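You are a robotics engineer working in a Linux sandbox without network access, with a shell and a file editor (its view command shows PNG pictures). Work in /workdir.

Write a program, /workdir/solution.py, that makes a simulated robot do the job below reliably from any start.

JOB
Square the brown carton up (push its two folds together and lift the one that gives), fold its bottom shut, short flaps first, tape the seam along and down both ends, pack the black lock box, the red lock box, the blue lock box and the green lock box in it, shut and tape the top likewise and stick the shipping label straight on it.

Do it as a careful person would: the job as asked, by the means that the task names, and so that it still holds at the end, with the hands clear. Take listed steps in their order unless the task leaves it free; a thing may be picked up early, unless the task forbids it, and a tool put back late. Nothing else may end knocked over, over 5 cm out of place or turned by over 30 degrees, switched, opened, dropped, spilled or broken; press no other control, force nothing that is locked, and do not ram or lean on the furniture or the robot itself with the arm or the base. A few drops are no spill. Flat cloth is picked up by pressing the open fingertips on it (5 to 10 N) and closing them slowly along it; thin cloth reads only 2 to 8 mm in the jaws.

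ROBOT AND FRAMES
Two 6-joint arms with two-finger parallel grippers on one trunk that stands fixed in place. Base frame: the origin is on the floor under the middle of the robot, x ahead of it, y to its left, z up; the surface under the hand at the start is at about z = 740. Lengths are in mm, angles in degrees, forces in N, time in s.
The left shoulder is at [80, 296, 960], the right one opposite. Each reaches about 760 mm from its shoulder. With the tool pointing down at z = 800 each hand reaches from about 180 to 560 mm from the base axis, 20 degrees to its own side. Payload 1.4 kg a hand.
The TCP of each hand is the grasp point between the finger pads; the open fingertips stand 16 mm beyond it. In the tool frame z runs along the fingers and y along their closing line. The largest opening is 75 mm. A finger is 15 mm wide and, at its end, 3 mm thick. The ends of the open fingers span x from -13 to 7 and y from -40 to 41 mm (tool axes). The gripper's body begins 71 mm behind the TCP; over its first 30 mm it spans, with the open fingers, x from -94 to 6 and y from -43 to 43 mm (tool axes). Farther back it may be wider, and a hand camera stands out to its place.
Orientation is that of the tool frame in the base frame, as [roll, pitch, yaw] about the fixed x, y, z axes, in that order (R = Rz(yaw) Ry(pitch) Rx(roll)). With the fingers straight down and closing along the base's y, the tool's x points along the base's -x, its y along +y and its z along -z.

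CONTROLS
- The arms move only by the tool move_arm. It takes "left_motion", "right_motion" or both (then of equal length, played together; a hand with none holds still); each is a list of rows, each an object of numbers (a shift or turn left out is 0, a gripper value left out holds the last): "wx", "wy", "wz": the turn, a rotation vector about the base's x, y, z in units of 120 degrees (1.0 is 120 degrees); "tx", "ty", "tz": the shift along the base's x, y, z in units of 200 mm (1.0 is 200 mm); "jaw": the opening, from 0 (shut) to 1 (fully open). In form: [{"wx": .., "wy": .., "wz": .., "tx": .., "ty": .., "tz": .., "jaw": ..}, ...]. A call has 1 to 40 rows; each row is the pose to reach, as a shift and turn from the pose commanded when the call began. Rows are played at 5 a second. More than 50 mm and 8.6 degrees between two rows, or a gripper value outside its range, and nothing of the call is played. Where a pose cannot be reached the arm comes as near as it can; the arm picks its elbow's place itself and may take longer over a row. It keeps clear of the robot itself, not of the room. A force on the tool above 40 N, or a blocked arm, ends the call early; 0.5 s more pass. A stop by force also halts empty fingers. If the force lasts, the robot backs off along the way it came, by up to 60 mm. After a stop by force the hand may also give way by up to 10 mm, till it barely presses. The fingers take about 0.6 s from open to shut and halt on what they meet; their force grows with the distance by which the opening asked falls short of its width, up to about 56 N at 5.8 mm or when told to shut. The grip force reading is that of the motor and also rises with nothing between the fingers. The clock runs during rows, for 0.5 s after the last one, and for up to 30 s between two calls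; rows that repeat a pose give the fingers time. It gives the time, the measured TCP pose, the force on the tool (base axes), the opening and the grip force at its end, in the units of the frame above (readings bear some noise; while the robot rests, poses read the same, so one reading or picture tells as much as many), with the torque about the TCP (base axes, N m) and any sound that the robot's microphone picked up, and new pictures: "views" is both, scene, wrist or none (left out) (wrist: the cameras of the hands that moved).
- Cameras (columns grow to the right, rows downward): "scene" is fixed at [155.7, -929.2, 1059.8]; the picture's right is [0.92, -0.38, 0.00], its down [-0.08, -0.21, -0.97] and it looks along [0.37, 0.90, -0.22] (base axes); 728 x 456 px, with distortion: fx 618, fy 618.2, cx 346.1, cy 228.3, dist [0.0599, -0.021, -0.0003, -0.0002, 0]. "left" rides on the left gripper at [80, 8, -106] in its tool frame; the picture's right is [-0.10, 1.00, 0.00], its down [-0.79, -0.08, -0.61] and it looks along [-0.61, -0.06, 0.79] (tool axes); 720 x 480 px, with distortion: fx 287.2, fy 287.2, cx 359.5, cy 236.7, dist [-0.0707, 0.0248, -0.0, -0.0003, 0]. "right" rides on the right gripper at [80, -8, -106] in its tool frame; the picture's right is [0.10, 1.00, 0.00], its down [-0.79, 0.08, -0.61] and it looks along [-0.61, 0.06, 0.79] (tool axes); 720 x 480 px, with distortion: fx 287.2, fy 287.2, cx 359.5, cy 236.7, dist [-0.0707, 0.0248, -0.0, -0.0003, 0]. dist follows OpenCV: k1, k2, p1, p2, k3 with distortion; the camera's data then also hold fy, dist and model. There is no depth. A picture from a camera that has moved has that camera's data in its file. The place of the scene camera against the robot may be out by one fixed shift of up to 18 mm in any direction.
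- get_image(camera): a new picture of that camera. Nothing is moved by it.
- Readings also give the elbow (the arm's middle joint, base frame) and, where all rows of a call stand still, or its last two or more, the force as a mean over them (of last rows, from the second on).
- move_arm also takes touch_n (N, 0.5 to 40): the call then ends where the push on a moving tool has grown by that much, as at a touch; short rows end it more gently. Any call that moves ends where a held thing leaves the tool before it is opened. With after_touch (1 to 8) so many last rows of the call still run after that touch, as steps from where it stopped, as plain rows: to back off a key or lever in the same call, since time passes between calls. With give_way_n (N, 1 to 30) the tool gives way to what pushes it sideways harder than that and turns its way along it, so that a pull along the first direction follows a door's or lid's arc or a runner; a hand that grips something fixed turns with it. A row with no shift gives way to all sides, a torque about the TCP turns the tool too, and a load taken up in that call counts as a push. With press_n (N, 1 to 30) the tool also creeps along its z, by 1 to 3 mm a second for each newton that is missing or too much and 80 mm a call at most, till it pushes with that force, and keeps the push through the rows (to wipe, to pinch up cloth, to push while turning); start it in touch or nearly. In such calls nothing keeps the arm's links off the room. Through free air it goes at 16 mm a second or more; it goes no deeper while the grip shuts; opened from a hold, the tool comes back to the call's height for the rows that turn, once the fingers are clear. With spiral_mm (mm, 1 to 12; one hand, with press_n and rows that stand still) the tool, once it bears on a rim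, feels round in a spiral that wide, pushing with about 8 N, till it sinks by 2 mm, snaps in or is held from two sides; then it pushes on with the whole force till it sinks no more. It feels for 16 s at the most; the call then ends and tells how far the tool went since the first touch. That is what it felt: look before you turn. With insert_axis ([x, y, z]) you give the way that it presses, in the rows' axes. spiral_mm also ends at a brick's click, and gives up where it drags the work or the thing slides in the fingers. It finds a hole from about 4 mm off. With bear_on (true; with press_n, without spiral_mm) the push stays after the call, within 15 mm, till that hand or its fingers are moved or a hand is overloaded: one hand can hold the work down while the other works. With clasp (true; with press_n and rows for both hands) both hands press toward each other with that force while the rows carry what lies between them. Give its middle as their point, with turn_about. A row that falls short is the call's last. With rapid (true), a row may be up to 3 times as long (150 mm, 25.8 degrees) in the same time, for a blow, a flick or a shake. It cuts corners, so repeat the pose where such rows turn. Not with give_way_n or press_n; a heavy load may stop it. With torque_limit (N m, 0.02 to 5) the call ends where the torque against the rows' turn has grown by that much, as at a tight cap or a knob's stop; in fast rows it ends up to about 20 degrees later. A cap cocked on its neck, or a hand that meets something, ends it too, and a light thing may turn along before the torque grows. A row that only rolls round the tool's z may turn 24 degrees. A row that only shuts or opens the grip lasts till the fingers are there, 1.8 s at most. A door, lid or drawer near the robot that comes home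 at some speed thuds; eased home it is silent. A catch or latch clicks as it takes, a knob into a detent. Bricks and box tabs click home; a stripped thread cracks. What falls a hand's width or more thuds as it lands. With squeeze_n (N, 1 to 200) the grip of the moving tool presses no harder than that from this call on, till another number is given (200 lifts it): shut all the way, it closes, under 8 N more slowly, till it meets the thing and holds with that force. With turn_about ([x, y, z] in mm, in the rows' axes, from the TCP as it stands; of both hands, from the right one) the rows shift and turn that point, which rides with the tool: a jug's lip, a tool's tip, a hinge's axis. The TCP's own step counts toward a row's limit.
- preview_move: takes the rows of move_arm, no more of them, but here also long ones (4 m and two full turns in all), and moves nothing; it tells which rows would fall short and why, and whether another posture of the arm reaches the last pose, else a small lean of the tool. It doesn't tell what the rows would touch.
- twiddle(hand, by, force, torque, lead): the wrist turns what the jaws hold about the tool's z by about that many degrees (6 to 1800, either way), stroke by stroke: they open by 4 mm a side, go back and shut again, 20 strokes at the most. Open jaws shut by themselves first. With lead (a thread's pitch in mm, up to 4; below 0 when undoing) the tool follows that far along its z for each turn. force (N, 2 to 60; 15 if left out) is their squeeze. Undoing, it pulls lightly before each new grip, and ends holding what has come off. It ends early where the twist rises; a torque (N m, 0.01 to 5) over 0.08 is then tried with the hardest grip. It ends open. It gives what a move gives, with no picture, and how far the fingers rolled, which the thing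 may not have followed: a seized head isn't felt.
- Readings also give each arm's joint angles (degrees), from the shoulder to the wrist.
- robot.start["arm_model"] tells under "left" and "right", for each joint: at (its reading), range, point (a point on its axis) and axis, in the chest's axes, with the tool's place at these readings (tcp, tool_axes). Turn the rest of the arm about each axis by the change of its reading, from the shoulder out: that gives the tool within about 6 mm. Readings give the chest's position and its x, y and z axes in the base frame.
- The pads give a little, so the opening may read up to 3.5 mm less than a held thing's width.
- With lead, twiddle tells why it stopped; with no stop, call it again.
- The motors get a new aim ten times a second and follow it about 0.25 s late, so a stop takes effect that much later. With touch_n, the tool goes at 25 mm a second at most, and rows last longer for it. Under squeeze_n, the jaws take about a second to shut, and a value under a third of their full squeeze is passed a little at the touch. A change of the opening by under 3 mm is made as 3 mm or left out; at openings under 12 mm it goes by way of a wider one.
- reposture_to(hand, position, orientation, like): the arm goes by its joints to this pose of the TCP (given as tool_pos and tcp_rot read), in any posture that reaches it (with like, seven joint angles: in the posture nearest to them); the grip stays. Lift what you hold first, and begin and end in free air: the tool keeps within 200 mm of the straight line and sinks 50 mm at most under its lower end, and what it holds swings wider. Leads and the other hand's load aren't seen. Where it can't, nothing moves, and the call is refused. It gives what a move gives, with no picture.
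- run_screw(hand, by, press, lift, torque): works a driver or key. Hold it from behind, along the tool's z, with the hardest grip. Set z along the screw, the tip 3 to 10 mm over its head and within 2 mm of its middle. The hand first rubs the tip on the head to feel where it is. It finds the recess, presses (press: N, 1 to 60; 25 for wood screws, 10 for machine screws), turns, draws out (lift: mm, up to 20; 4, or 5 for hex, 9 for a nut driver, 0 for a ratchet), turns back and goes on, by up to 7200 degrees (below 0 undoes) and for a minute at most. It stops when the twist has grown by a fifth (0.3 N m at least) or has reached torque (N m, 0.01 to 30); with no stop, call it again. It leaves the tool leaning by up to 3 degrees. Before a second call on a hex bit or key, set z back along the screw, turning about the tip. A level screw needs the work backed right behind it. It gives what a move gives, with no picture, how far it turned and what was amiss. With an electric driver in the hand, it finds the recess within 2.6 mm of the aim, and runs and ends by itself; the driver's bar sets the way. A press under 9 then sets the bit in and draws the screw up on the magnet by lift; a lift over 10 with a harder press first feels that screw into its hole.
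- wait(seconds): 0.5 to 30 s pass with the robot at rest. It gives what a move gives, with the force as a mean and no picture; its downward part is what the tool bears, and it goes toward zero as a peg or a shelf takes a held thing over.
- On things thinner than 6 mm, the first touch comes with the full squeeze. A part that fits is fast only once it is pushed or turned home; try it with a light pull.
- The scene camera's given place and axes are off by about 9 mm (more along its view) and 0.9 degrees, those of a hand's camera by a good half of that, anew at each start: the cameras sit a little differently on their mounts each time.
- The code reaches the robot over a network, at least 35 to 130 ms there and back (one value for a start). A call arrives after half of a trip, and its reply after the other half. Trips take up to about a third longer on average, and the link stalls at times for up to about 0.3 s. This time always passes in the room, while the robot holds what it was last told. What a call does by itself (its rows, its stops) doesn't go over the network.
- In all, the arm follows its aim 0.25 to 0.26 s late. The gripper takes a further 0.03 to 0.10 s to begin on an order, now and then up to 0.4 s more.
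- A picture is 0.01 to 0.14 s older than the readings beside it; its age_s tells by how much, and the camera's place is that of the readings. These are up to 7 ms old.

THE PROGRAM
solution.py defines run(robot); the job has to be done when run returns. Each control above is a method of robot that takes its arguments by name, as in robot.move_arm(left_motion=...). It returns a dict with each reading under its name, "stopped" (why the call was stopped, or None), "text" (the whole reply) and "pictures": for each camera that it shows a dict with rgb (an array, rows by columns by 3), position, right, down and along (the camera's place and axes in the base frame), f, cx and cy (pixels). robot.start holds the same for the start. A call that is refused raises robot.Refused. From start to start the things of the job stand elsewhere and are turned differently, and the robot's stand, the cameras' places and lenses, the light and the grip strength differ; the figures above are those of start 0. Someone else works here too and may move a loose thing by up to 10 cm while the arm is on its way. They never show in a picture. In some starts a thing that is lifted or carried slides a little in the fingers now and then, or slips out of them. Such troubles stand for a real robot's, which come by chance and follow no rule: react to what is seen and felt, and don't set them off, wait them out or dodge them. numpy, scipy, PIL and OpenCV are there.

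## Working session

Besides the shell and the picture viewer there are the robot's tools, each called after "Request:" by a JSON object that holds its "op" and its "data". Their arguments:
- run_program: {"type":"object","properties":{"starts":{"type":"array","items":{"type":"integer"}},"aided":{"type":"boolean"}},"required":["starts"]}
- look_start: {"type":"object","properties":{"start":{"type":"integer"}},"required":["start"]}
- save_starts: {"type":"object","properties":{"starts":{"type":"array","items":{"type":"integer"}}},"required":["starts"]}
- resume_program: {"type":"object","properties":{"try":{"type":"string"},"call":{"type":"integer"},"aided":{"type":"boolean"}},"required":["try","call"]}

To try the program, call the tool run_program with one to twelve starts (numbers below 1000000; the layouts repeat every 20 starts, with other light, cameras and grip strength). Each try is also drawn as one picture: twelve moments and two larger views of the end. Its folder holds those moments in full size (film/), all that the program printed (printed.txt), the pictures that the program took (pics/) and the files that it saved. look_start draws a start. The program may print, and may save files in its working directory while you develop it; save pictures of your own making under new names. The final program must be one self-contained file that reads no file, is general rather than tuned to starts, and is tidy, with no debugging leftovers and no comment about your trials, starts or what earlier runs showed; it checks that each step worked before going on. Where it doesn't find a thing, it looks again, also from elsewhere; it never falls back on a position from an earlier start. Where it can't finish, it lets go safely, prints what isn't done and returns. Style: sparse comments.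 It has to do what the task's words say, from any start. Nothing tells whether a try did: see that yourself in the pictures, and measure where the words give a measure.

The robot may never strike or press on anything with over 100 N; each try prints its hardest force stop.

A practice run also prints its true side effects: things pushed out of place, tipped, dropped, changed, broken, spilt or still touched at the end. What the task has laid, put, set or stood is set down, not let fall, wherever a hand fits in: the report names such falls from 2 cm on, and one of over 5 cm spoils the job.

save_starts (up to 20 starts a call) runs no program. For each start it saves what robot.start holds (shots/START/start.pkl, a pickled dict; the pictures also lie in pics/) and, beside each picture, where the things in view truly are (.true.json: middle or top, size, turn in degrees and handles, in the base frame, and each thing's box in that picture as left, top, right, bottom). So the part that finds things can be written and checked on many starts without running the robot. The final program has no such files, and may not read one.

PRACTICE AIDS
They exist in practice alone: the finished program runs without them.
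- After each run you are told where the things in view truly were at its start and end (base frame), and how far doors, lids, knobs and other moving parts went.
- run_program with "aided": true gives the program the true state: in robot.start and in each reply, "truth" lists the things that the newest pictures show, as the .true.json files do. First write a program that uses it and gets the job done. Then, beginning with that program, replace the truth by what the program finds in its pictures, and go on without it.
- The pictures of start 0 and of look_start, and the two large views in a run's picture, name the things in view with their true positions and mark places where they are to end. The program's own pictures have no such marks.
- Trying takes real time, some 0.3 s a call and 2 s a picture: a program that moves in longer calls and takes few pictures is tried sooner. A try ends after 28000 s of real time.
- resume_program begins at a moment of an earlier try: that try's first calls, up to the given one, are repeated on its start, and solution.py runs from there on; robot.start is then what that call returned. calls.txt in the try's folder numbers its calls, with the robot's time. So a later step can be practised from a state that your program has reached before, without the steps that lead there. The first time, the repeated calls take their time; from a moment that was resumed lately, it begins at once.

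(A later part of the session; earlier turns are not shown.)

Request:
{"op": "run_program", "data": {"starts": [412,400,408,411,413,419,407,409], "aided": true}}

```text
start 412: the program ran to its end; ended at 312 s after 120 calls; force stops 0; side effects: none; picture: runs/100_start412/film.png
truly, at the start (base frame, mm): brown carton middle [413.0, -37.0, 742.0], turned -66.0 degrees; black lock box middle [361.0, 239.0, 758.0], turned 33.0 degrees; brown carton inside top [377.0, -53.0, 818.0], turned -66.0 degrees; red lock box middle [391.0, 420.0, 758.0], turned 7.0 degrees; blue lock box middle [494.0, 169.0, 758.0], turned 152.0 degrees; green lock box middle [568.0, 338.0, 758.0], turned -69.0 degrees; shipping label middle [673.0, 209.0, 815.0], turned -86.0 degrees; brown carton left bottom flap middle [326.0, -37.0, 748.0], turned to 0.0 degrees (shut 90.0, open 0.0); brown carton front bottom flap middle [336.0, -70.0, 742.0], turned to 0.0 degrees (shut 90.0, open 0.0); brown carton left wall middle [399.0, -5.0, 748.0], turned to 2.0 degrees (shut 90.0, open 0.0); brown carton back bottom flap middle [396.0, -208.0, 751.0], turned to 0.0 degrees (shut 90.0, open 0.0); brown carton left top flap middle [472.0, 27.0, 748.0], turned to 0.0 degrees (shut 90.0, open 0.0); brown carton front top flap middle [490.0, -3.0, 742.0], turned to 0.0 degrees (shut 90.0, open 0.0); brown carton back wall middle [473.0, -174.0, 751.0], turned to 178.0 degrees (shut 90.0, open 0.0); brown carton back top flap middle [550.0, -141.0, 751.0], turned to 0.0 degrees (shut 90.0, open 0.0); label feeder middle [699.0, 211.0, 777.0], turned -86.0 degrees
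truly, at the end (base frame, mm): brown carton middle [465.0, -40.0, 742.0], turned -86.0 degrees; black lock box middle [361.0, 239.0, 758.0], turned 33.0 degrees; red lock box middle [391.0, 420.0, 758.0], turned 7.0 degrees; blue lock box middle [487.0, 221.0, 758.0], turned 102.0 degrees; green lock box middle [568.0, 338.0, 758.0], turned -69.0 degrees; shipping label middle [673.0, 209.0, 815.0], turned -86.0 degrees; brown carton back bottom flap middle [382.0, -46.0, 895.0], turned to 0.4 degrees (shut 90.0, open 0.0); brown carton back wall middle [465.0, -39.0, 895.0], turned to 89.9 degrees (shut 90.0, open 0.0); brown carton left bottom flap middle [377.0, 65.0, 819.0], turned to 0.7 degrees (shut 90.0, open 0.0); brown carton back top flap middle [549.0, -33.0, 895.0], turned to 0.0 degrees (shut 90.0, open 0.0); brown carton left wall middle [457.0, 72.0, 819.0], turned to 90.1 degrees (shut 90.0, open 0.0); brown carton right bottom flap middle [394.0, -157.0, 819.0], turned to -0.0 degrees (shut 90.0, open 0.0); brown carton right wall middle [474.0, -151.0, 819.0], turned to 90.1 degrees (shut 90.0, open 0.0); brown carton left top flap middle [536.0, 78.0, 819.0], turned to 0.0 degrees (shut 90.0, open 0.0); brown carton right top flap middle [553.0, -145.0, 818.0], turned to 0.3 degrees (shut 90.0, open 0.0); brown carton front bottom flap middle [382.0, -46.0, 742.0], turned to -0.0 degrees (shut 90.0, open 0.0)
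truly, parts that move: brown carton left bottom flap turns from 90 (shut) to 0 (open) degrees: 0 at the start, -0.1 to 0.9 on the way, 0.7 at the end; brown carton front bottom flap turns from 90 (shut) to 0 (open) degrees: 0 at the start, -0.5 to 1.6 on the way, -0 at the end; brown carton left wall turns from 90 (shut) to 0 (open) degrees: 2 at the start, 2 to 134.2 on the way, 90.1 at the end; brown carton back bottom flap turns from 90 (shut) to 0 (open) degrees: 0 at the start, 0 to 3.1 on the way, 0.4 at the end; brown carton left top flap turns from 90 (shut) to 0 (open) degrees: 0 at the start, 0 to 0 on the way, 0 at the end; brown carton front top flap turns from 90 (shut) to 0 (open) degrees: 0 at the start, 0 to 0.7 on the way, 0.3 at the end; brown carton back wall turns from 90 (shut) to 0 (open) degrees: 178 at the start, 45.8 to 178 on the way, 89.9 at the end; brown carton back top flap turns from 90 (shut) to 0 (open) degrees: 0 at the start, 0 to 0 on the way, 0 at the end

start 400: the program ran to its end; ended at 355 s after 171 calls; force stops 0; side effects: none; picture: runs/100_start400/film.png
truly, at the start (base frame, mm): brown carton middle [415.0, -91.0, 742.0], turned -110.0 degrees; black lock box middle [336.0, 121.0, 758.0], turned -149.0 degrees; brown carton inside top [378.0, -78.0, 818.0], turned -110.0 degrees; red lock box middle [314.0, 288.0, 758.0], turned 158.0 degrees; blue lock box middle [522.0, 112.0, 758.0], turned 165.0 degrees; green lock box middle [478.0, 234.0, 758.0], turned -9.0 degrees; shipping label middle [679.0, 115.0, 815.0], turned -83.0 degrees; brown carton front bottom flap middle [336.0, -63.0, 742.0], turned to 0.0 degrees (shut 90.0, open 0.0); brown carton left bottom flap middle [352.0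, -31.0, 748.0], turned to 0.0 degrees (shut 90.0, open 0.0); brown carton back bottom flap middle [286.0, -204.0, 751.0], turned to 0.0 degrees (shut 90.0, open 0.0); brown carton left wall middle [427.0, -58.0, 748.0], turned to 2.0 degrees (shut 90.0, open 0.0); brown carton back wall middle [365.0, -232.0, 751.0], turned to 178.0 degrees (shut 90.0, open 0.0); brown carton right bottom flap middle [278.0, -239.0, 744.0], turned to -0.0 degrees (shut 90.0, open 0.0); brown carton right wall middle [353.0, -266.0, 744.0], turned to 2.0 degrees (shut 90.0, open 0.0); brown carton left top flap middle [502.0, -85.0, 748.0], turned to 0.0 degrees (shut 90.0, open 0.0); brown carton front top flap middle [494.0, -120.0, 742.0], turned to 0.0 degrees (shut 90.0, open 0.0)
truly, at the end (base frame, mm): brown carton middle [475.0, -46.0, 742.0], turned -94.0 degrees; black lock box middle [336.0, 121.0, 758.0], turned -149.0 degrees; red lock box middle [314.0, 288.0, 758.0], turned 158.0 degrees; blue lock box middle [522.0, 124.0, 758.0], turned 175.0 degrees; green lock box middle [478.0, 234.0, 758.0], turned -9.0 degrees; shipping label middle [679.0, 115.0, 815.0], turned -83.0 degrees; brown carton back bottom flap middle [391.0, -40.0, 895.0], turned to 1.3 degrees (shut 90.0, open 0.0); brown carton back wall middle [475.0, -46.0, 895.0], turned to 90.2 degrees (shut 90.0, open 0.0); brown carton right bottom flap middle [387.0, -152.0, 819.0], turned to -0.5 degrees (shut 90.0, open 0.0); brown carton left bottom flap middle [403.0, 71.0, 819.0], turned to -0.2 degrees (shut 90.0, open 0.0); brown carton right wall middle [467.0, -158.0, 819.0], turned to 89.8 degrees (shut 90.0, open 0.0); brown carton left wall middle [483.0, 65.0, 819.0], turned to 89.8 degrees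 (shut 90.0, open 0.0); brown carton back top flap middle [558.0, -52.0, 896.0], turned to -0.8 degrees (shut 90.0, open 0.0); brown carton right top flap middle [547.0, -163.0, 818.0], turned to 0.8 degrees (shut 90.0, open 0.0); brown carton left top flap middle [562.0, 59.0, 819.0], turned to 1.2 degrees (shut 90.0, open 0.0); brown carton front bottom flap middle [391.0, -40.0, 742.0], turned to -0.0 degrees (shut 90.0, open 0.0)
truly, parts that move: brown carton front bottom flap turns from 90 (shut) to 0 (open) degrees: 0 at the start, -1.9 to 1.3 on the way, -0 at the end; brown carton left bottom flap turns from 90 (shut) to 0 (open) degrees: 0 at the start, -0.2 to 4.5 on the way, -0.2 at the end; brown carton back bottom flap turns from 90 (shut) to 0 (open) degrees: 0 at the start, 0 to 4.5 on the way, 1.3 at the end; brown carton left wall turns from 90 (shut) to 0 (open) degrees: 2 at the start, 2 to 90.3 on the way, 89.8 at the end; brown carton back wall turns from 90 (shut) to 0 (open) degrees: 178 at the start, 45.9 to 178 on the way, 90.2 at the end; brown carton right bottom flap turns from 90 (shut) to 0 (open) degrees: -0 at the start, -1.8 to -0 on the way, -0.5 at the end; brown carton right wall turns from 90 (shut) to 0 (open) degrees: 2 at the start, 2 to 134.1 on the way, 89.8 at the end; brown carton left top flap turns from 90 (shut) to 0 (open) degrees: 0 at the start, 0 to 1.2 on the way, 1.2 at the end

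start 408: the program ran to its end; ended at 239 s after 85 calls; force stops 0; side effects: none; picture: runs/100_start408/film.png
truly, at the start (base frame, mm): brown carton middle [354.0, -147.0, 742.0], turned -62.0 degrees; black lock box middle [311.0, 46.0, 758.0], turned -171.0 degrees; brown carton inside top [319.0, -166.0, 818.0], turned -62.0 degrees; red lock box middle [310.0, 198.0, 758.0], turned 73.0 degrees; blue lock box middle [492.0, 44.0, 758.0], turned -3.0 degrees; green lock box middle [535.0, 201.0, 758.0], turned 133.0 degrees; shipping label middle [624.0, 54.0, 815.0], turned -89.0 degrees; brown carton left wall middle [337.0, -116.0, 748.0], turned to 2.0 degrees (shut 90.0, open 0.0); brown carton left bottom flap middle [267.0, -154.0, 748.0], turned to 0.0 degrees (shut 90.0, open 0.0); brown carton front bottom flap middle [280.0, -187.0, 742.0], turned to 0.0 degrees (shut 90.0, open 0.0); brown carton left top flap middle [407.0, -78.0, 748.0], turned to 0.0 degrees (shut 90.0, open 0.0); brown carton front top flap middle [428.0, -107.0, 742.0], turned to 0.0 degrees (shut 90.0, open 0.0); brown carton back wall middle [425.0, -279.0, 751.0], turned to 178.0 degrees (shut 90.0, open 0.0); brown carton back bottom flap middle [351.0, -319.0, 751.0], turned to 0.0 degrees (shut 90.0, open 0.0); brown carton back top flap middle [499.0, -239.0, 751.0], turned to 0.0 degrees (shut 90.0, open 0.0); brown carton right wall middle [442.0, -310.0, 744.0], turned to 2.0 degrees (shut 90.0, open 0.0)
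truly, at the end (base frame, mm): brown carton middle [466.0, -125.0, 742.0], turned -73.0 degrees; black lock box middle [311.0, 46.0, 758.0], turned -171.0 degrees; brown carton inside top [429.0, -136.0, 819.0], turned -73.0 degrees; red lock box middle [310.0, 198.0, 758.0], turned 73.0 degrees; blue lock box middle [408.0, 143.0, 758.0], turned -120.0 degrees; green lock box middle [535.0, 201.0, 758.0], turned 133.0 degrees; shipping label middle [624.0, 54.0, 815.0], turned -89.0 degrees; brown carton back bottom flap middle [385.0, -144.0, 895.0], turned to 0.0 degrees (shut 90.0, open 0.0); brown carton back wall middle [465.0, -120.0, 895.0], turned to 88.2 degrees (shut 90.0, open 0.0); brown carton left bottom flap middle [357.0, -38.0, 819.0], turned to 0.0 degrees (shut 90.0, open 0.0); brown carton left wall middle [434.0, -15.0, 819.0], turned to 91.8 degrees (shut 90.0, open 0.0); brown carton back top flap middle [545.0, -96.0, 895.0], turned to 0.0 degrees (shut 90.0, open 0.0); brown carton right bottom flap middle [421.0, -253.0, 819.0], turned to -0.0 degrees (shut 90.0, open 0.0); brown carton left top flap middle [510.0, 8.0, 819.0], turned to 0.0 degrees (shut 90.0, open 0.0); brown carton right wall middle [498.0, -230.0, 819.0], turned to 91.8 degrees (shut 90.0, open 0.0); brown carton right top flap middle [574.0, -207.0, 819.0], turned to -0.0 degrees (shut 90.0, open 0.0)
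truly, parts that move: brown carton left wall turns from 90 (shut) to 0 (open) degrees: 2 at the start, 2 to 135 on the way, 91.8 at the end; brown carton left bottom flap turns from 90 (shut) to 0 (open) degrees: 0 at the start, 0 to 0 on the way, 0 at the end; brown carton front bottom flap turns from 90 (shut) to 0 (open) degrees: 0 at the start, -0.1 to 0.4 on the way, -0 at the end; brown carton left top flap turns from 90 (shut) to 0 (open) degrees: 0 at the start, 0 to 0 on the way, 0 at the end; brown carton front top flap turns from 90 (shut) to 0 (open) degrees: 0 at the start, 0 to 0 on the way, 0 at the end; brown carton back wall turns from 90 (shut) to 0 (open) degrees: 178 at the start, 45 to 178 on the way, 88.2 at the end; brown carton back bottom flap turns from 90 (shut) to 0 (open) degrees: 0 at the start, 0 to 0 on the way, 0 at the end; brown carton back top flap turns from 90 (shut) to 0 (open) degrees: 0 at the start, 0 to 0 on the way, 0 at the end

start 411: the program ran to its end; ended at 410 s after 133 calls; force stops 0; side effects: none; picture: runs/100_start411/film.png
truly, at the start (base frame, mm): brown carton middle [377.0, -212.0, 742.0], turned -144.0 degrees; black lock box middle [431.0, 20.0, 758.0], turned 5.0 degrees; brown carton inside top [354.0, -180.0, 818.0], turned -144.0 degrees; red lock box middle [531.0, 108.0, 758.0], turned -102.0 degrees; blue lock box middle [521.0, -86.0, 758.0], turned -52.0 degrees; green lock box middle [702.0, 43.0, 758.0], turned 33.0 degrees; shipping label middle [709.0, -85.0, 815.0], turned -144.0 degrees; brown carton front bottom flap middle [328.0, -145.0, 742.0], turned to 0.0 degrees (shut 90.0, open 0.0); brown carton left bottom flap middle [358.0, -127.0, 748.0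], turned to 0.0 degrees (shut 90.0, open 0.0); brown carton back bottom flap middle [207.0, -233.0, 751.0], turned to 0.0 degrees (shut 90.0, open 0.0); brown carton left wall middle [405.0, -191.0, 748.0], turned to 2.0 degrees (shut 90.0, open 0.0); brown carton back wall middle [256.0, -301.0, 751.0], turned to 178.0 degrees (shut 90.0, open 0.0); brown carton right bottom flap middle [181.0, -257.0, 744.0], turned to -0.0 degrees (shut 90.0, open 0.0); brown carton left top flap middle [453.0, -256.0, 748.0], turned to 0.0 degrees (shut 90.0, open 0.0); brown carton front top flap middle [427.0, -280.0, 742.0], turned to 0.0 degrees (shut 90.0, open 0.0); brown carton back top flap middle [306.0, -369.0, 751.0], turned to 0.0 degrees (shut 90.0, open 0.0)
truly, at the end (base frame, mm): brown carton middle [501.0, -62.0, 742.0], turned -111.0 degrees; black lock box middle [581.0, 237.0, 758.0], turned 0.0 degrees; red lock box middle [636.0, -211.0, 758.0], turned -160.0 degrees; blue lock box middle [623.0, 139.0, 758.0], turned 0.0 degrees; green lock box middle [702.0, 43.0, 758.0], turned 33.0 degrees; shipping label middle [709.0, -85.0, 815.0], turned -144.0 degrees; brown carton right bottom flap middle [380.0, -152.0, 816.0], turned to -0.0 degrees (shut 90.0, open 0.0); brown carton right wall middle [455.0, -181.0, 817.0], turned to 77.7 degrees (shut 90.0, open 0.0); blue tape gun middle [119.0, -536.0, 769.0], turned -17.0 degrees; brown carton back bottom flap middle [412.0, -61.0, 893.0], turned to -1.0 degrees (shut 90.0, open 0.0); brown carton back wall middle [490.0, -92.0, 892.0], turned to 102.3 degrees (shut 90.0, open 0.0); brown carton right top flap middle [529.0, -210.0, 816.0], turned to -0.0 degrees (shut 90.0, open 0.0); carton leaflet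 middle [545.0, -434.0, 873.0], turned -153.0 degrees; brown carton left bottom flap middle [462.0, 56.0, 817.0], turned to 0.7 degrees (shut 90.0, open 0.0); brown carton back top flap middle [568.0, -122.0, 892.0], turned to 0.0 degrees (shut 90.0, open 0.0); brown carton front bottom flap middle [423.0, -31.0, 742.0], turned to 0.3 degrees (shut 90.0, open 0.0)
truly, parts that move: brown carton front bottom flap turns from 90 (shut) to 0 (open) degrees: 0 at the start, -0.1 to 0.3 on the way, 0.3 at the end; brown carton left bottom flap turns from 90 (shut) to 0 (open) degrees: 0 at the start, -0.5 to 0.7 on the way, 0.7 at the end; brown carton back bottom flap turns from 90 (shut) to 0 (open) degrees: 0 at the start, -1.2 to 0 on the way, -1 at the end; brown carton left wall turns from 90 (shut) to 0 (open) degrees: 2 at the start, 2 to 135 on the way, 77.7 at the end; brown carton back wall turns from 90 (shut) to 0 (open) degrees: 178 at the start, 45 to 178 on the way, 102.3 at the end; brown carton right bottom flap turns from 90 (shut) to 0 (open) degrees: -0 at the start, -0 to -0 on the way, -0 at the end; brown carton left top flap turns from 90 (shut) to 0 (open) degrees: 0 at the start, 0 to 0 on the way, 0 at the end; brown carton front top flap turns from 90 (shut) to 0 (open) degrees: 0 at the start, 0 to 0.2 on the way, 0.2 at the end

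start 413: the program ran to its end; ended at 180 s after 57 calls; force stops 0; side effects: none; picture: runs/100_start413/film.png
truly, at the start (base frame, mm): brown carton middle [470.0, -135.0, 742.0], turned -104.0 degrees; black lock box middle [527.0, 198.0, 758.0], turned -124.0 degrees; brown carton inside top [432.0, -125.0, 818.0], turned -104.0 degrees; red lock box middle [322.0, 85.0, 758.0], turned 173.0 degrees; blue lock box middle [528.0, 54.0, 758.0], turned 11.0 degrees; green lock box middle [340.0, 259.0, 758.0], turned -106.0 degrees; shipping label middle [650.0, 90.0, 815.0], turned -87.0 degrees; brown carton front bottom flap middle [389.0, -115.0, 742.0], turned to 0.0 degrees (shut 90.0, open 0.0); brown carton left bottom flap middle [401.0, -82.0, 748.0], turned to 0.0 degrees (shut 90.0, open 0.0); brown carton back bottom flap middle [353.0, -260.0, 751.0], turned to 0.0 degrees (shut 90.0, open 0.0); brown carton right bottom flap middle [349.0, -295.0, 744.0], turned to -0.0 degrees (shut 90.0, open 0.0); brown carton left wall middle [479.0, -101.0, 748.0], turned to 2.0 degrees (shut 90.0, open 0.0); brown carton back wall middle [435.0, -280.0, 751.0], turned to 178.0 degrees (shut 90.0, open 0.0); brown carton right wall middle [426.0, -315.0, 744.0], turned to 2.0 degrees (shut 90.0, open 0.0); brown carton left top flap middle [556.0, -120.0, 748.0], turned to 0.0 degrees (shut 90.0, open 0.0); brown carton front top flap middle [552.0, -155.0, 742.0], turned to 0.0 degrees (shut 90.0, open 0.0)
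truly, at the end (base frame, mm): brown carton middle [478.0, -136.0, 742.0], turned -105.0 degrees; black lock box middle [527.0, 198.0, 758.0], turned -124.0 degrees; red lock box middle [322.0, 85.0, 758.0], turned 173.0 degrees; blue lock box middle [409.0, 161.0, 758.0], turned -80.0 degrees; green lock box middle [340.0, 259.0, 758.0], turned -106.0 degrees; shipping label middle [650.0, 90.0, 815.0], turned -87.0 degrees; brown carton back bottom flap middle [398.0, -112.0, 895.0], turned to 0.0 degrees (shut 90.0, open 0.0); brown carton back wall middle [479.0, -134.0, 895.0], turned to 89.5 degrees (shut 90.0, open 0.0); brown carton right bottom flap middle [372.0, -222.0, 819.0], turned to -0.0 degrees (shut 90.0, open 0.0); brown carton left bottom flap middle [430.0, -7.0, 819.0], turned to 0.4 degrees (shut 90.0, open 0.0); brown carton right wall middle [449.0, -243.0, 819.0], turned to 90.5 degrees (shut 90.0, open 0.0); brown carton back top flap middle [560.0, -156.0, 895.0], turned to 0.0 degrees (shut 90.0, open 0.0); brown carton left wall middle [508.0, -27.0, 819.0], turned to 90.5 degrees (shut 90.0, open 0.0); brown carton right top flap middle [527.0, -264.0, 818.0], turned to -0.0 degrees (shut 90.0, open 0.0); brown carton front bottom flap middle [397.0, -114.0, 742.0], turned to -0.1 degrees (shut 90.0, open 0.0); brown carton left top flap middle [585.0, -48.0, 819.0], turned to 0.0 degrees (shut 90.0, open 0.0)
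truly, parts that move: brown carton front bottom flap turns from 90 (shut) to 0 (open) degrees: 0 at the start, -0.1 to 0.4 on the way, -0.1 at the end; brown carton left bottom flap turns from 90 (shut) to 0 (open) degrees: 0 at the start, 0 to 0.5 on the way, 0.4 at the end; brown carton back bottom flap turns from 90 (shut) to 0 (open) degrees: 0 at the start, 0 to 0 on the way, 0 at the end; brown carton right bottom flap turns from 90 (shut) to 0 (open) degrees: -0 at the start, -0 to -0 on the way, -0 at the end; brown carton left wall turns from 90 (shut) to 0 (open) degrees: 2 at the start, 2 to 134.2 on the way, 90.5 at the end; brown carton back wall turns from 90 (shut) to 0 (open) degrees: 178 at the start, 45.8 to 178 on the way, 89.5 at the end; brown carton right wall turns from 90 (shut) to 0 (open) degrees: 2 at the start, 2 to 134.2 on the way, 90.5 at the end; brown carton left top flap turns from 90 (shut) to 0 (open) degrees: 0 at the start, 0 to 0 on the way, 0 at the end

start 419: the program ran to its end; ended at 236 s after 77 calls; force stops 0; side effects: none; picture: runs/100_start419/film.png
truly, at the start (base frame, mm): brown carton middle [327.0, -166.0, 742.0], turned -119.0 degrees; black lock box middle [467.0, -10.0, 758.0], turned -30.0 degrees; brown carton inside top [292.0, -146.0, 818.0], turned -119.0 degrees; red lock box middle [578.0, 158.0, 758.0], turned -157.0 degrees; blue lock box middle [649.0, 34.0, 758.0], turned -91.0 degrees; green lock box middle [581.0, -233.0, 758.0], turned 19.0 degrees; shipping label middle [676.0, -105.0, 815.0], turned -145.0 degrees; brown carton left wall middle [344.0, -135.0, 748.0], turned to 2.0 degrees (shut 90.0, open 0.0); brown carton left bottom flap middle [274.0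, -96.0, 748.0], turned to 0.0 degrees (shut 90.0, open 0.0); brown carton front bottom flap middle [254.0, -125.0, 742.0], turned to 0.0 degrees (shut 90.0, open 0.0); brown carton left top flap middle [414.0, -174.0, 748.0], turned to 0.0 degrees (shut 90.0, open 0.0); brown carton back wall middle [254.0, -297.0, 751.0], turned to 178.0 degrees (shut 90.0, open 0.0); brown carton front top flap middle [400.0, -207.0, 742.0], turned to 0.0 degrees (shut 90.0, open 0.0); brown carton back bottom flap middle [181.0, -256.0, 751.0], turned to 0.0 degrees (shut 90.0, open 0.0); brown carton back top flap middle [327.0, -337.0, 751.0], turned to 0.0 degrees (shut 90.0, open 0.0)
truly, at the end (base frame, mm): brown carton middle [480.0, -80.0, 742.0], turned -111.0 degrees; black lock box middle [456.0, 130.0, 758.0], turned 6.0 degrees; red lock box middle [578.0, 158.0, 758.0], turned -157.0 degrees; blue lock box middle [600.0, 256.0, 758.0], turned 19.0 degrees; green lock box middle [682.0, -288.0, 758.0], turned 20.0 degrees; shipping label middle [676.0, -105.0, 815.0], turned -145.0 degrees; brown carton back bottom flap middle [404.0, -46.0, 895.0], turned to 0.9 degrees (shut 90.0, open 0.0); brown carton back wall middle [482.0, -75.0, 895.0], turned to 88.2 degrees (shut 90.0, open 0.0); brown carton left bottom flap middle [446.0, 55.0, 819.0], turned to 1.2 degrees (shut 90.0, open 0.0); brown carton right bottom flap middle [367.0, -154.0, 819.0], turned to -0.0 degrees (shut 90.0, open 0.0); brown carton back top flap middle [561.0, -105.0, 895.0], turned to 0.0 degrees (shut 90.0, open 0.0); brown carton right wall middle [442.0, -182.0, 819.0], turned to 91.8 degrees (shut 90.0, open 0.0); brown carton left wall middle [521.0, 27.0, 819.0], turned to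 91.8 degrees (shut 90.0, open 0.0); brown carton right top flap middle [516.0, -211.0, 819.0], turned to -0.0 degrees (shut 90.0, open 0.0); brown carton front bottom flap middle [402.0, -50.0, 742.0], turned to -0.1 degrees (shut 90.0, open 0.0); brown carton left top flap middle [596.0, -2.0, 819.0], turned to 0.0 degrees (shut 90.0, open 0.0)
truly, parts that move: brown carton left wall turns from 90 (shut) to 0 (open) degrees: 2 at the start, 2 to 135 on the way, 91.8 at the end; brown carton left bottom flap turns from 90 (shut) to 0 (open) degrees: 0 at the start, 0 to 1.2 on the way, 1.2 at the end; brown carton front bottom flap turns from 90 (shut) to 0 (open) degrees: 0 at the start, -0.1 to 0.5 on the way, -0.1 at the end; brown carton left top flap turns from 90 (shut) to 0 (open) degrees: 0 at the start, 0 to 0 on the way, 0 at the end; brown carton back wall turns from 90 (shut) to 0 (open) degrees: 178 at the start, 45 to 178 on the way, 88.2 at the end; brown carton front top flap turns from 90 (shut) to 0 (open) degrees: 0 at the start, 0 to 0 on the way, 0 at the end; brown carton back bottom flap turns from 90 (shut) to 0 (open) degrees: 0 at the start, 0 to 1.3 on the way, 0.9 at the end; brown carton back top flap turns from 90 (shut) to 0 (open) degrees: 0 at the start, 0 to 0 on the way, 0 at the end

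start 407: the program ran to its end; ended at 189 s after 46 calls; force stops 0; side effects: none; picture: runs/100_start407/film.png
truly, at the start (base frame, mm): brown carton middle [523.0, -95.0, 742.0], turned -87.0 degrees; black lock box middle [445.0, 103.0, 758.0], turned -2.0 degrees; brown carton inside top [483.0, -97.0, 818.0], turned -87.0 degrees; red lock box middle [380.0, 206.0, 758.0], turned 46.0 degrees; blue lock box middle [571.0, 100.0, 758.0], turned 88.0 degrees; green lock box middle [486.0, 235.0, 758.0], turned 84.0 degrees; shipping label middle [693.0, 87.0, 815.0], turned -74.0 degrees; brown carton left bottom flap middle [441.0, -64.0, 748.0], turned to 0.0 degrees (shut 90.0, open 0.0); brown carton front bottom flap middle [439.0, -100.0, 742.0], turned to 0.0 degrees (shut 90.0, open 0.0); brown carton back bottom flap middle [448.0, -249.0, 751.0], turned to 0.0 degrees (shut 90.0, open 0.0); brown carton left wall middle [520.0, -60.0, 748.0], turned to 2.0 degrees (shut 90.0, open 0.0); brown carton right bottom flap middle [454.0, -284.0, 744.0], turned to -0.0 degrees (shut 90.0, open 0.0); brown carton back wall middle [532.0, -244.0, 751.0], turned to 178.0 degrees (shut 90.0, open 0.0); brown carton right wall middle [534.0, -280.0, 744.0], turned to 2.0 degrees (shut 90.0, open 0.0); brown carton left top flap middle [600.0, -55.0, 748.0], turned to 0.0 degrees (shut 90.0, open 0.0); brown carton front top flap middle [606.0, -90.0, 742.0], turned to 0.0 degrees (shut 90.0, open 0.0)
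truly, at the end (base frame, mm): brown carton middle [527.0, -93.0, 742.0], turned -87.0 degrees; black lock box middle [445.0, 103.0, 758.0], turned -2.0 degrees; red lock box middle [380.0, 206.0, 758.0], turned 46.0 degrees; blue lock box middle [571.0, 101.0, 758.0], turned 87.0 degrees; green lock box middle [486.0, 235.0, 758.0], turned 84.0 degrees; shipping label middle [694.0, 87.0, 815.0], turned -74.0 degrees; brown carton back bottom flap middle [443.0, -90.0, 895.0], turned to -0.1 degrees (shut 90.0, open 0.0); brown carton back wall middle [526.0, -86.0, 895.0], turned to 87.6 degrees (shut 90.0, open 0.0); brown carton left bottom flap middle [441.0, 18.0, 819.0], turned to -0.0 degrees (shut 90.0, open 0.0); brown carton right bottom flap middle [452.0, -205.0, 819.0], turned to 0.0 degrees (shut 90.0, open 0.0); brown carton left wall middle [521.0, 22.0, 819.0], turned to 92.4 degrees (shut 90.0, open 0.0); brown carton back top flap middle [610.0, -82.0, 896.0], turned to -1.3 degrees (shut 90.0, open 0.0); brown carton right wall middle [532.0, -201.0, 819.0], turned to 92.4 degrees (shut 90.0, open 0.0); brown carton left top flap middle [601.0, 25.0, 819.0], turned to 0.8 degrees (shut 90.0, open 0.0); brown carton right top flap middle [612.0, -197.0, 818.0], turned to 0.0 degrees (shut 90.0, open 0.0); brown carton front bottom flap middle [443.0, -97.0, 742.0], turned to -0.1 degrees (shut 90.0, open 0.0)
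truly, parts that move: brown carton left bottom flap turns from 90 (shut) to 0 (open) degrees: 0 at the start, 0 to 0 on the way, -0 at the end; brown carton front bottom flap turns from 90 (shut) to 0 (open) degrees: 0 at the start, -0.1 to 1.2 on the way, -0.1 at the end; brown carton back bottom flap turns from 90 (shut) to 0 (open) degrees: 0 at the start, -0.5 to 0 on the way, -0.1 at the end; brown carton left wall turns from 90 (shut) to 0 (open) degrees: 2 at the start, 2 to 134.5 on the way, 92.4 at the end; brown carton right bottom flap turns from 90 (shut) to 0 (open) degrees: -0 at the start, -0 to -0 on the way, 0 at the end; brown carton back wall turns from 90 (shut) to 0 (open) degrees: 178 at the start, 45 to 178 on the way, 87.6 at the end; brown carton right wall turns from 90 (shut) to 0 (open) degrees: 2 at the start, 2 to 135 on the way, 92.4 at the end; brown carton left top flap turns from 90 (shut) to 0 (open) degrees: 0 at the start, 0 to 0.8 on the way, 0.8 at the end

start 409: the program ran to its end; ended at 156 s after 47 calls; force stops 0; side effects: none; picture: runs/100_start409/film.png
truly, at the start (base frame, mm): brown carton middle [350.0, -153.0, 742.0], turned -64.0 degrees; black lock box middle [356.0, 72.0, 758.0], turned -152.0 degrees; brown carton inside top [314.0, -170.0, 818.0], turned -64.0 degrees; red lock box middle [376.0, 255.0, 758.0], turned -93.0 degrees; blue lock box middle [488.0, 93.0, 758.0], turned 171.0 degrees; green lock box middle [542.0, 217.0, 758.0], turned 120.0 degrees; shipping label middle [675.0, 123.0, 815.0], turned -112.0 degrees; brown carton left wall middle [334.0, -121.0, 748.0], turned to 2.0 degrees (shut 90.0, open 0.0); brown carton left bottom flap middle [263.0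, -157.0, 748.0], turned to 0.0 degrees (shut 90.0, open 0.0); brown carton front bottom flap middle [275.0, -190.0, 742.0], turned to 0.0 degrees (shut 90.0, open 0.0); brown carton left top flap middle [406.0, -86.0, 748.0], turned to 0.0 degrees (shut 90.0, open 0.0); brown carton front top flap middle [425.0, -116.0, 742.0], turned to 0.0 degrees (shut 90.0, open 0.0); brown carton back wall middle [416.0, -287.0, 751.0], turned to 178.0 degrees (shut 90.0, open 0.0); brown carton back bottom flap middle [341.0, -324.0, 751.0], turned to 0.0 degrees (shut 90.0, open 0.0); brown carton back top flap middle [491.0, -250.0, 751.0], turned to 0.0 degrees (shut 90.0, open 0.0); brown carton right wall middle [432.0, -319.0, 744.0], turned to 2.0 degrees (shut 90.0, open 0.0)
truly, at the end (base frame, mm): brown carton middle [464.0, -100.0, 742.0], turned -75.0 degrees; black lock box middle [356.0, 72.0, 758.0], turned -152.0 degrees; brown carton inside top [425.0, -110.0, 819.0], turned -75.0 degrees; red lock box middle [376.0, 255.0, 758.0], turned -93.0 degrees; blue lock box middle [486.0, 97.0, 758.0], turned 174.0 degrees; green lock box middle [542.0, 217.0, 758.0], turned 120.0 degrees; shipping label middle [675.0, 123.0, 815.0], turned -112.0 degrees; brown carton back bottom flap middle [381.0, -117.0, 895.0], turned to 0.0 degrees (shut 90.0, open 0.0); brown carton back wall middle [463.0, -96.0, 895.0], turned to 88.4 degrees (shut 90.0, open 0.0); brown carton left bottom flap middle [357.0, -10.0, 819.0], turned to 0.0 degrees (shut 90.0, open 0.0); brown carton left wall middle [434.0, 10.0, 819.0], turned to 91.6 degrees (shut 90.0, open 0.0); brown carton right bottom flap middle [414.0, -226.0, 819.0], turned to -0.0 degrees (shut 90.0, open 0.0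); brown carton back top flap middle [544.0, -74.0, 896.0], turned to -0.3 degrees (shut 90.0, open 0.0); brown carton right wall middle [492.0, -206.0, 819.0], turned to 91.6 degrees (shut 90.0, open 0.0); brown carton left top flap middle [512.0, 30.0, 819.0], turned to 1.3 degrees (shut 90.0, open 0.0); brown carton right top flap middle [569.0, -185.0, 819.0], turned to -0.0 degrees (shut 90.0, open 0.0)
truly, parts that move: brown carton left wall turns from 90 (shut) to 0 (open) degrees: 2 at the start, 2 to 91.9 on the way, 91.6 at the end; brown carton left bottom flap turns from 90 (shut) to 0 (open) degrees: 0 at the start, 0 to 0 on the way, 0 at the end; brown carton front bottom flap turns from 90 (shut) to 0 (open) degrees: 0 at the start, -0.1 to 0.6 on the way, -0 at the end; brown carton left top flap turns from 90 (shut) to 0 (open) degrees: 0 at the start, 0 to 1.3 on the way, 1.3 at the end; brown carton front top flap turns from 90 (shut) to 0 (open) degrees: 0 at the start, 0 to 0 on the way, 0 at the end; brown carton back wall turns from 90 (shut) to 0 (open) degrees: 178 at the start, 45 to 178 on the way, 88.4 at the end; brown carton back bottom flap turns from 90 (shut) to 0 (open) degrees: 0 at the start, 0 to 0 on the way, 0 at the end; brown carton back top flap turns from 90 (shut) to 0 (open) degrees: 0 at the start, -0.3 to 0 on the way, -0.3 at the end
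```

```bash
cd /workdir; for f in runs/100_start*/out.txt; do echo "$(basename $(dirname $f)): "; grep -E '^pin |^walls|^ +lift |Trouble|DONE|Error' $f | sed -E 's/^ +lift ([0-9.]+) .*rw=([0-9]+).*/L\1:\2/; s/^ +lift ([0-9.]+) .*/L\1:0/; s/([0-9]\.[0-9])[0-9]{3,}/\1/g; s/ +/ /g' | cut -c1-120 | tr '\n' '|'; echo; done; sed -i "s#sorted(glob.glob.*):#sorted(glob.glob('/workdir/runs/100_start*')):#" /tmp/pin.py; python3 /tmp/pin.py
```

```text
100_start400: 
pin 4.5 2.5 2.7 [-113.3 37.4 5.2]|L5:32|walls [ 400.3 -147.4 -19.7 -53.8 3.7 1.3 1.3 -18.2] 0.44 771 18.3 (5.5, 1.4)|pin 4.5 2.3 2.7 [-112.9 38. 5. ]|L5:39|L6.5:41|L8:45|pin 4.5 2.1 3.4 [-113.8 40.3 5.6]|L5:36|walls [ 438.2 -128.6 -9.4 -41.7 -14.2 -6.8 -6.2 -5.4] 0.43 470 36.0 (17.4, 4.8)|pin 4.5 2.5 2.4 [-112.9 69.9 4.9]|L5:39|walls [ 451.7 -117.7 -11.8 -34.7 0. -6.5 -5.8 -16. ] 0.46 686 38.0 (7.9, 4.5)|pin 4.5 2.5 2.3 [-115.5 39.7 4.8]|L5:41|L6.5:43|walls [ 465.6 -122.3 -6. -55.5 -9.6 -3.3 -5.1 -8.9] 0.5 1118 11.0 (13.3, 4.5)|pin 4.5 2.6 2.4 [-113.5 38.7 4.9]|L5:42|L6.5:45|L8:46|walls [466.9 -90.5 -5.4 -30.7 25.1 0. 0.8 -5.3] 0.91 1168 57.9 (3.9, 1.3)|walls [478.2 -49. -4. -0.7 1.1 1.9 -12.6 -3.7] 0.92 1273 90.3 (10.3, 2.6)|DONE 171 355.1|
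100_start407: 
pin 4.5 3.3 3.2 [-114.4 38.8 6.5]|L5:30|walls [ 526.1 -133.8 3.2 -33.1 -0.1 -2.9 -2.8 3.7] 0.92 1120 55.2 (1.5, 1.0)|walls [ 526.4 -107.7 4.3 -12.6 0. -2.1 -3. 2.6] 0.69 911 132.8 (2.7, 0.0)|walls [ 527.4 -109.4 4.4 -13.6 4.9 -3. -3.6 2.6] 0.69 972 133.8 (3.0, 0.0)|walls [ 527.3 -109.2 4.5 -13.7 0. -2.7 -3.2 2.2] 0.7 918 134.5 (3.1, 0.1)|DONE 46 189.4|
100_start408: 
Trouble with making room: stopped in row 7 (left hand): the held thing left the tool; the commanded pose is now the meas|pin 4.5 2.6 3.0 [-113.2 67.6 5.6]|L5:31|walls [ 478.1 -164.3 16.7 -32.9 -4.5 -2.9 -2.5 -2.9] 0.91 1213 55.3 (2.5, 0.4)|walls [ 467.2 -122. 16.8 0.6 -1.6 -1.4 -6. -1.3] 0.95 1484 91.9 (4.9, 0.3)|DONE 85 239.1|
100_start409: 
pin 4.5 2.7 2.7 [-113.5 40.3 5.3]|L5:31|walls [ 474.2 -137.9 15.3 -31.2 -2.6 -2.6 -1.6 3.2] 0.94 1357 56.9 (1.9, 0.2)|walls [462.2 -92.8 15.5 4. 1.4 -1.5 -1.7 -5.5] 0.87 1322 91.9 (3.6, 0.0)|DONE 47 156.0|
100_start411: 
pin 4.5 0.2 2.6 [-113.1 68. 2.9]|L5:0|L6.5:31|walls [447.8 -69.4 -25.2 -30. -1.2 -1. -1. -4.6] 0.91 1202 57.7 (6.0, 2.5)|walls [484.8 8.8 -21.8 31.4 0. -1.7 1.3 0.7] 0.54 998 133.7 (3.3, 0.8)|Trouble with squaring the carton up: the flat carton cannot be found|Trouble with squaring the carton up: the flat carton cannot be found|Trouble with squaring the carton up: the flat carton cannot be found|Trouble with squaring the carton up: the flat carton cannot be found|Trouble with squaring the carton up: the flat carton cannot be found|
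100_start412: 
pin 4.5 2.8 0.2 [-114.5 13.6 3. ]|pin 5.4 3.0 2.7 [-114. 40.6 5.6]|L5:29|walls [482.4 -80.4 24.2 -36.6 -11.3 -13.8 -13.4 -3.2] 0.64 732 45.8 (25.3, 7.3)|walls [455.6 -91.6 16.3 -50.2 0. 5.1 12.7 0. ] 0.32 418 10.1 (17.5, 0.5)|pin 5.4 3.0 5.2 [-111.8 93. 8.2]|L5:0|walls [461.6 -94.3 1.3 -49.1 0. 5.5 4.6 0. ] 0.49 889 2.0 (7.8, 1.6)|pin 5.4 2.0 2.9 [-113.7 39.8 4.9]|L5:36|walls [483.3 -81.1 8.1 -27.5 -0.3 1.9 -17.5 0.3] 0.66 742 57.5 (17.9, 4.4)|walls [472. -40.1 4.6 -0. -2.5 0.1 -11.5 -4. ] 0.92 1626 90.5 (10.5, 0.9)|DONE 120 311.5|
100_start413: 
pin 4.5 3.4 5.6 [-111.6 95. 9.1]|pin 3.7 3.9 2.0 [-115.1 40.7 6. ]|L5:31|walls [ 464.9 -177.6 -15.5 -34.5 -8.8 -1.3 -2.3 -5. ] 0.79 957 53.7 (3.6, 1.4)|walls [ 479.4 -135.3 -13.9 0.4 -5.3 -4.2 -2.6 -0.8] 0.85 1252 90.6 (5.2, 0.1)|DONE 57 180.4|
100_start419: 
pin 4.5 3.1 1.6 [-115.5 42.1 4.7]|L5:27|walls [ 461.2 -120.6 -22. -33.8 -0.7 -0.8 -1.3 2.3] 0.92 1132 54.0 (1.2, 2.2)|walls [481.9 -77.9 -20.9 1.2 -0.6 -0. -4.5 -0.8] 0.94 1643 91.9 (5.0, 1.2)|DONE 77 235.5|
400 24 tip [-117.4   34.6    6.5] [-116.6   32.1    5.2] z [0.47, -0.29, -0.84] moved [ 4.4 -0.5] [ 4.4 -0.5] [0.0, 2.0, -0.1]
400 43 tip [-113.2   38.4    7.7] [-113.4   37.2    5. ] z [0.44, -0.3, -0.84] moved [0. 0.] [0. 0.] [0.2, 18.1, 0.8]
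400 76 tip [-114.6   36.8    7.1] [-113.8   34.9    5.6] z [0.47, -0.26, -0.84] moved [2.8 1. ] [2.8 1. ] [0.2, 14.1, -0.1]
400 92 tip [-127.    66.1    3. ] [-126.6   65.3    2.5] z [0.48, -0.29, -0.83] moved [0. 0.] [0. 0.] [0.9, 9.8, -0.2]
400 96 tip [-117.    62.7    6.2] [-116.4   60.7    4.9] z [0.48, -0.25, -0.84] moved [10.4 -1.2] [10.4 -1.2] [0.8, 9.9, -0.1]
400 115 tip [-115.4   39.7    9.2] [-116.6   38.6    4.8] z [0.44, -0.31, -0.84] moved [0. 0.] [0. 0.] [1.0, 10.8, -0.2]
408 72 tip [-116.9   63.9    7.9] [-116.5   63.8    5.6] z [0.47, -0.3, -0.83] moved [3.2 0.1] [3.2 0.1] [0.0, 2.0, -0.1]
411 64 tip [-119.    69.     5.3] [-118.5   65.7    2.9] z [0.45, -0.3, -0.84] moved [4.1 0.6] [4.1 0.6] [0.0, 2.0, -0.1]
412 44 tip [-116.7   36.1    8.2] [-116.2   35.2    5.6] z [0.47, -0.28, -0.84] moved [ 2.9 -0.8] [ 2.9 -0.8] [0.0, 2.0, -0.0]
412 88 tip [-116.1   96.9    8.7] [-114.    95.5    8.2] z [0.47, -0.29, -0.83] moved [ 0.9 -1.1] [ 0.9 -1.1] [0.6, 2.0, -0.1]
412 107 tip [-115.2   37.6    7.6] [-114.2   37.4    4.9] z [0.58, -0.13, -0.81] moved [ 2.9 -1.2] [ 2.9 -1.2] [0.7, 7.6, -0.1]
413 35 tip [-116.4   91.4    9.2] [-114.7   91.6    9.1] z [0.47, -0.29, -0.84] moved [ 2.2 -0.5] [ 2.2 -0.5] [0.5, 2.0, -0.1]
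413 44 tip [-118.7   32.4    8.5] [-118.3   33.5    6. ] z [0.58, -0.25, -0.77] moved [4.1 0.1] [4.1 0.1] [0.4, 2.0, -0.1]
419 64 tip [-119.1   34.1    7.5] [-119.4   35.6    4.7] z [0.46, -0.27, -0.85] moved [ 4.4 -0.5] [ 4.4 -0.5] [0.0, 2.0, -0.1]
```

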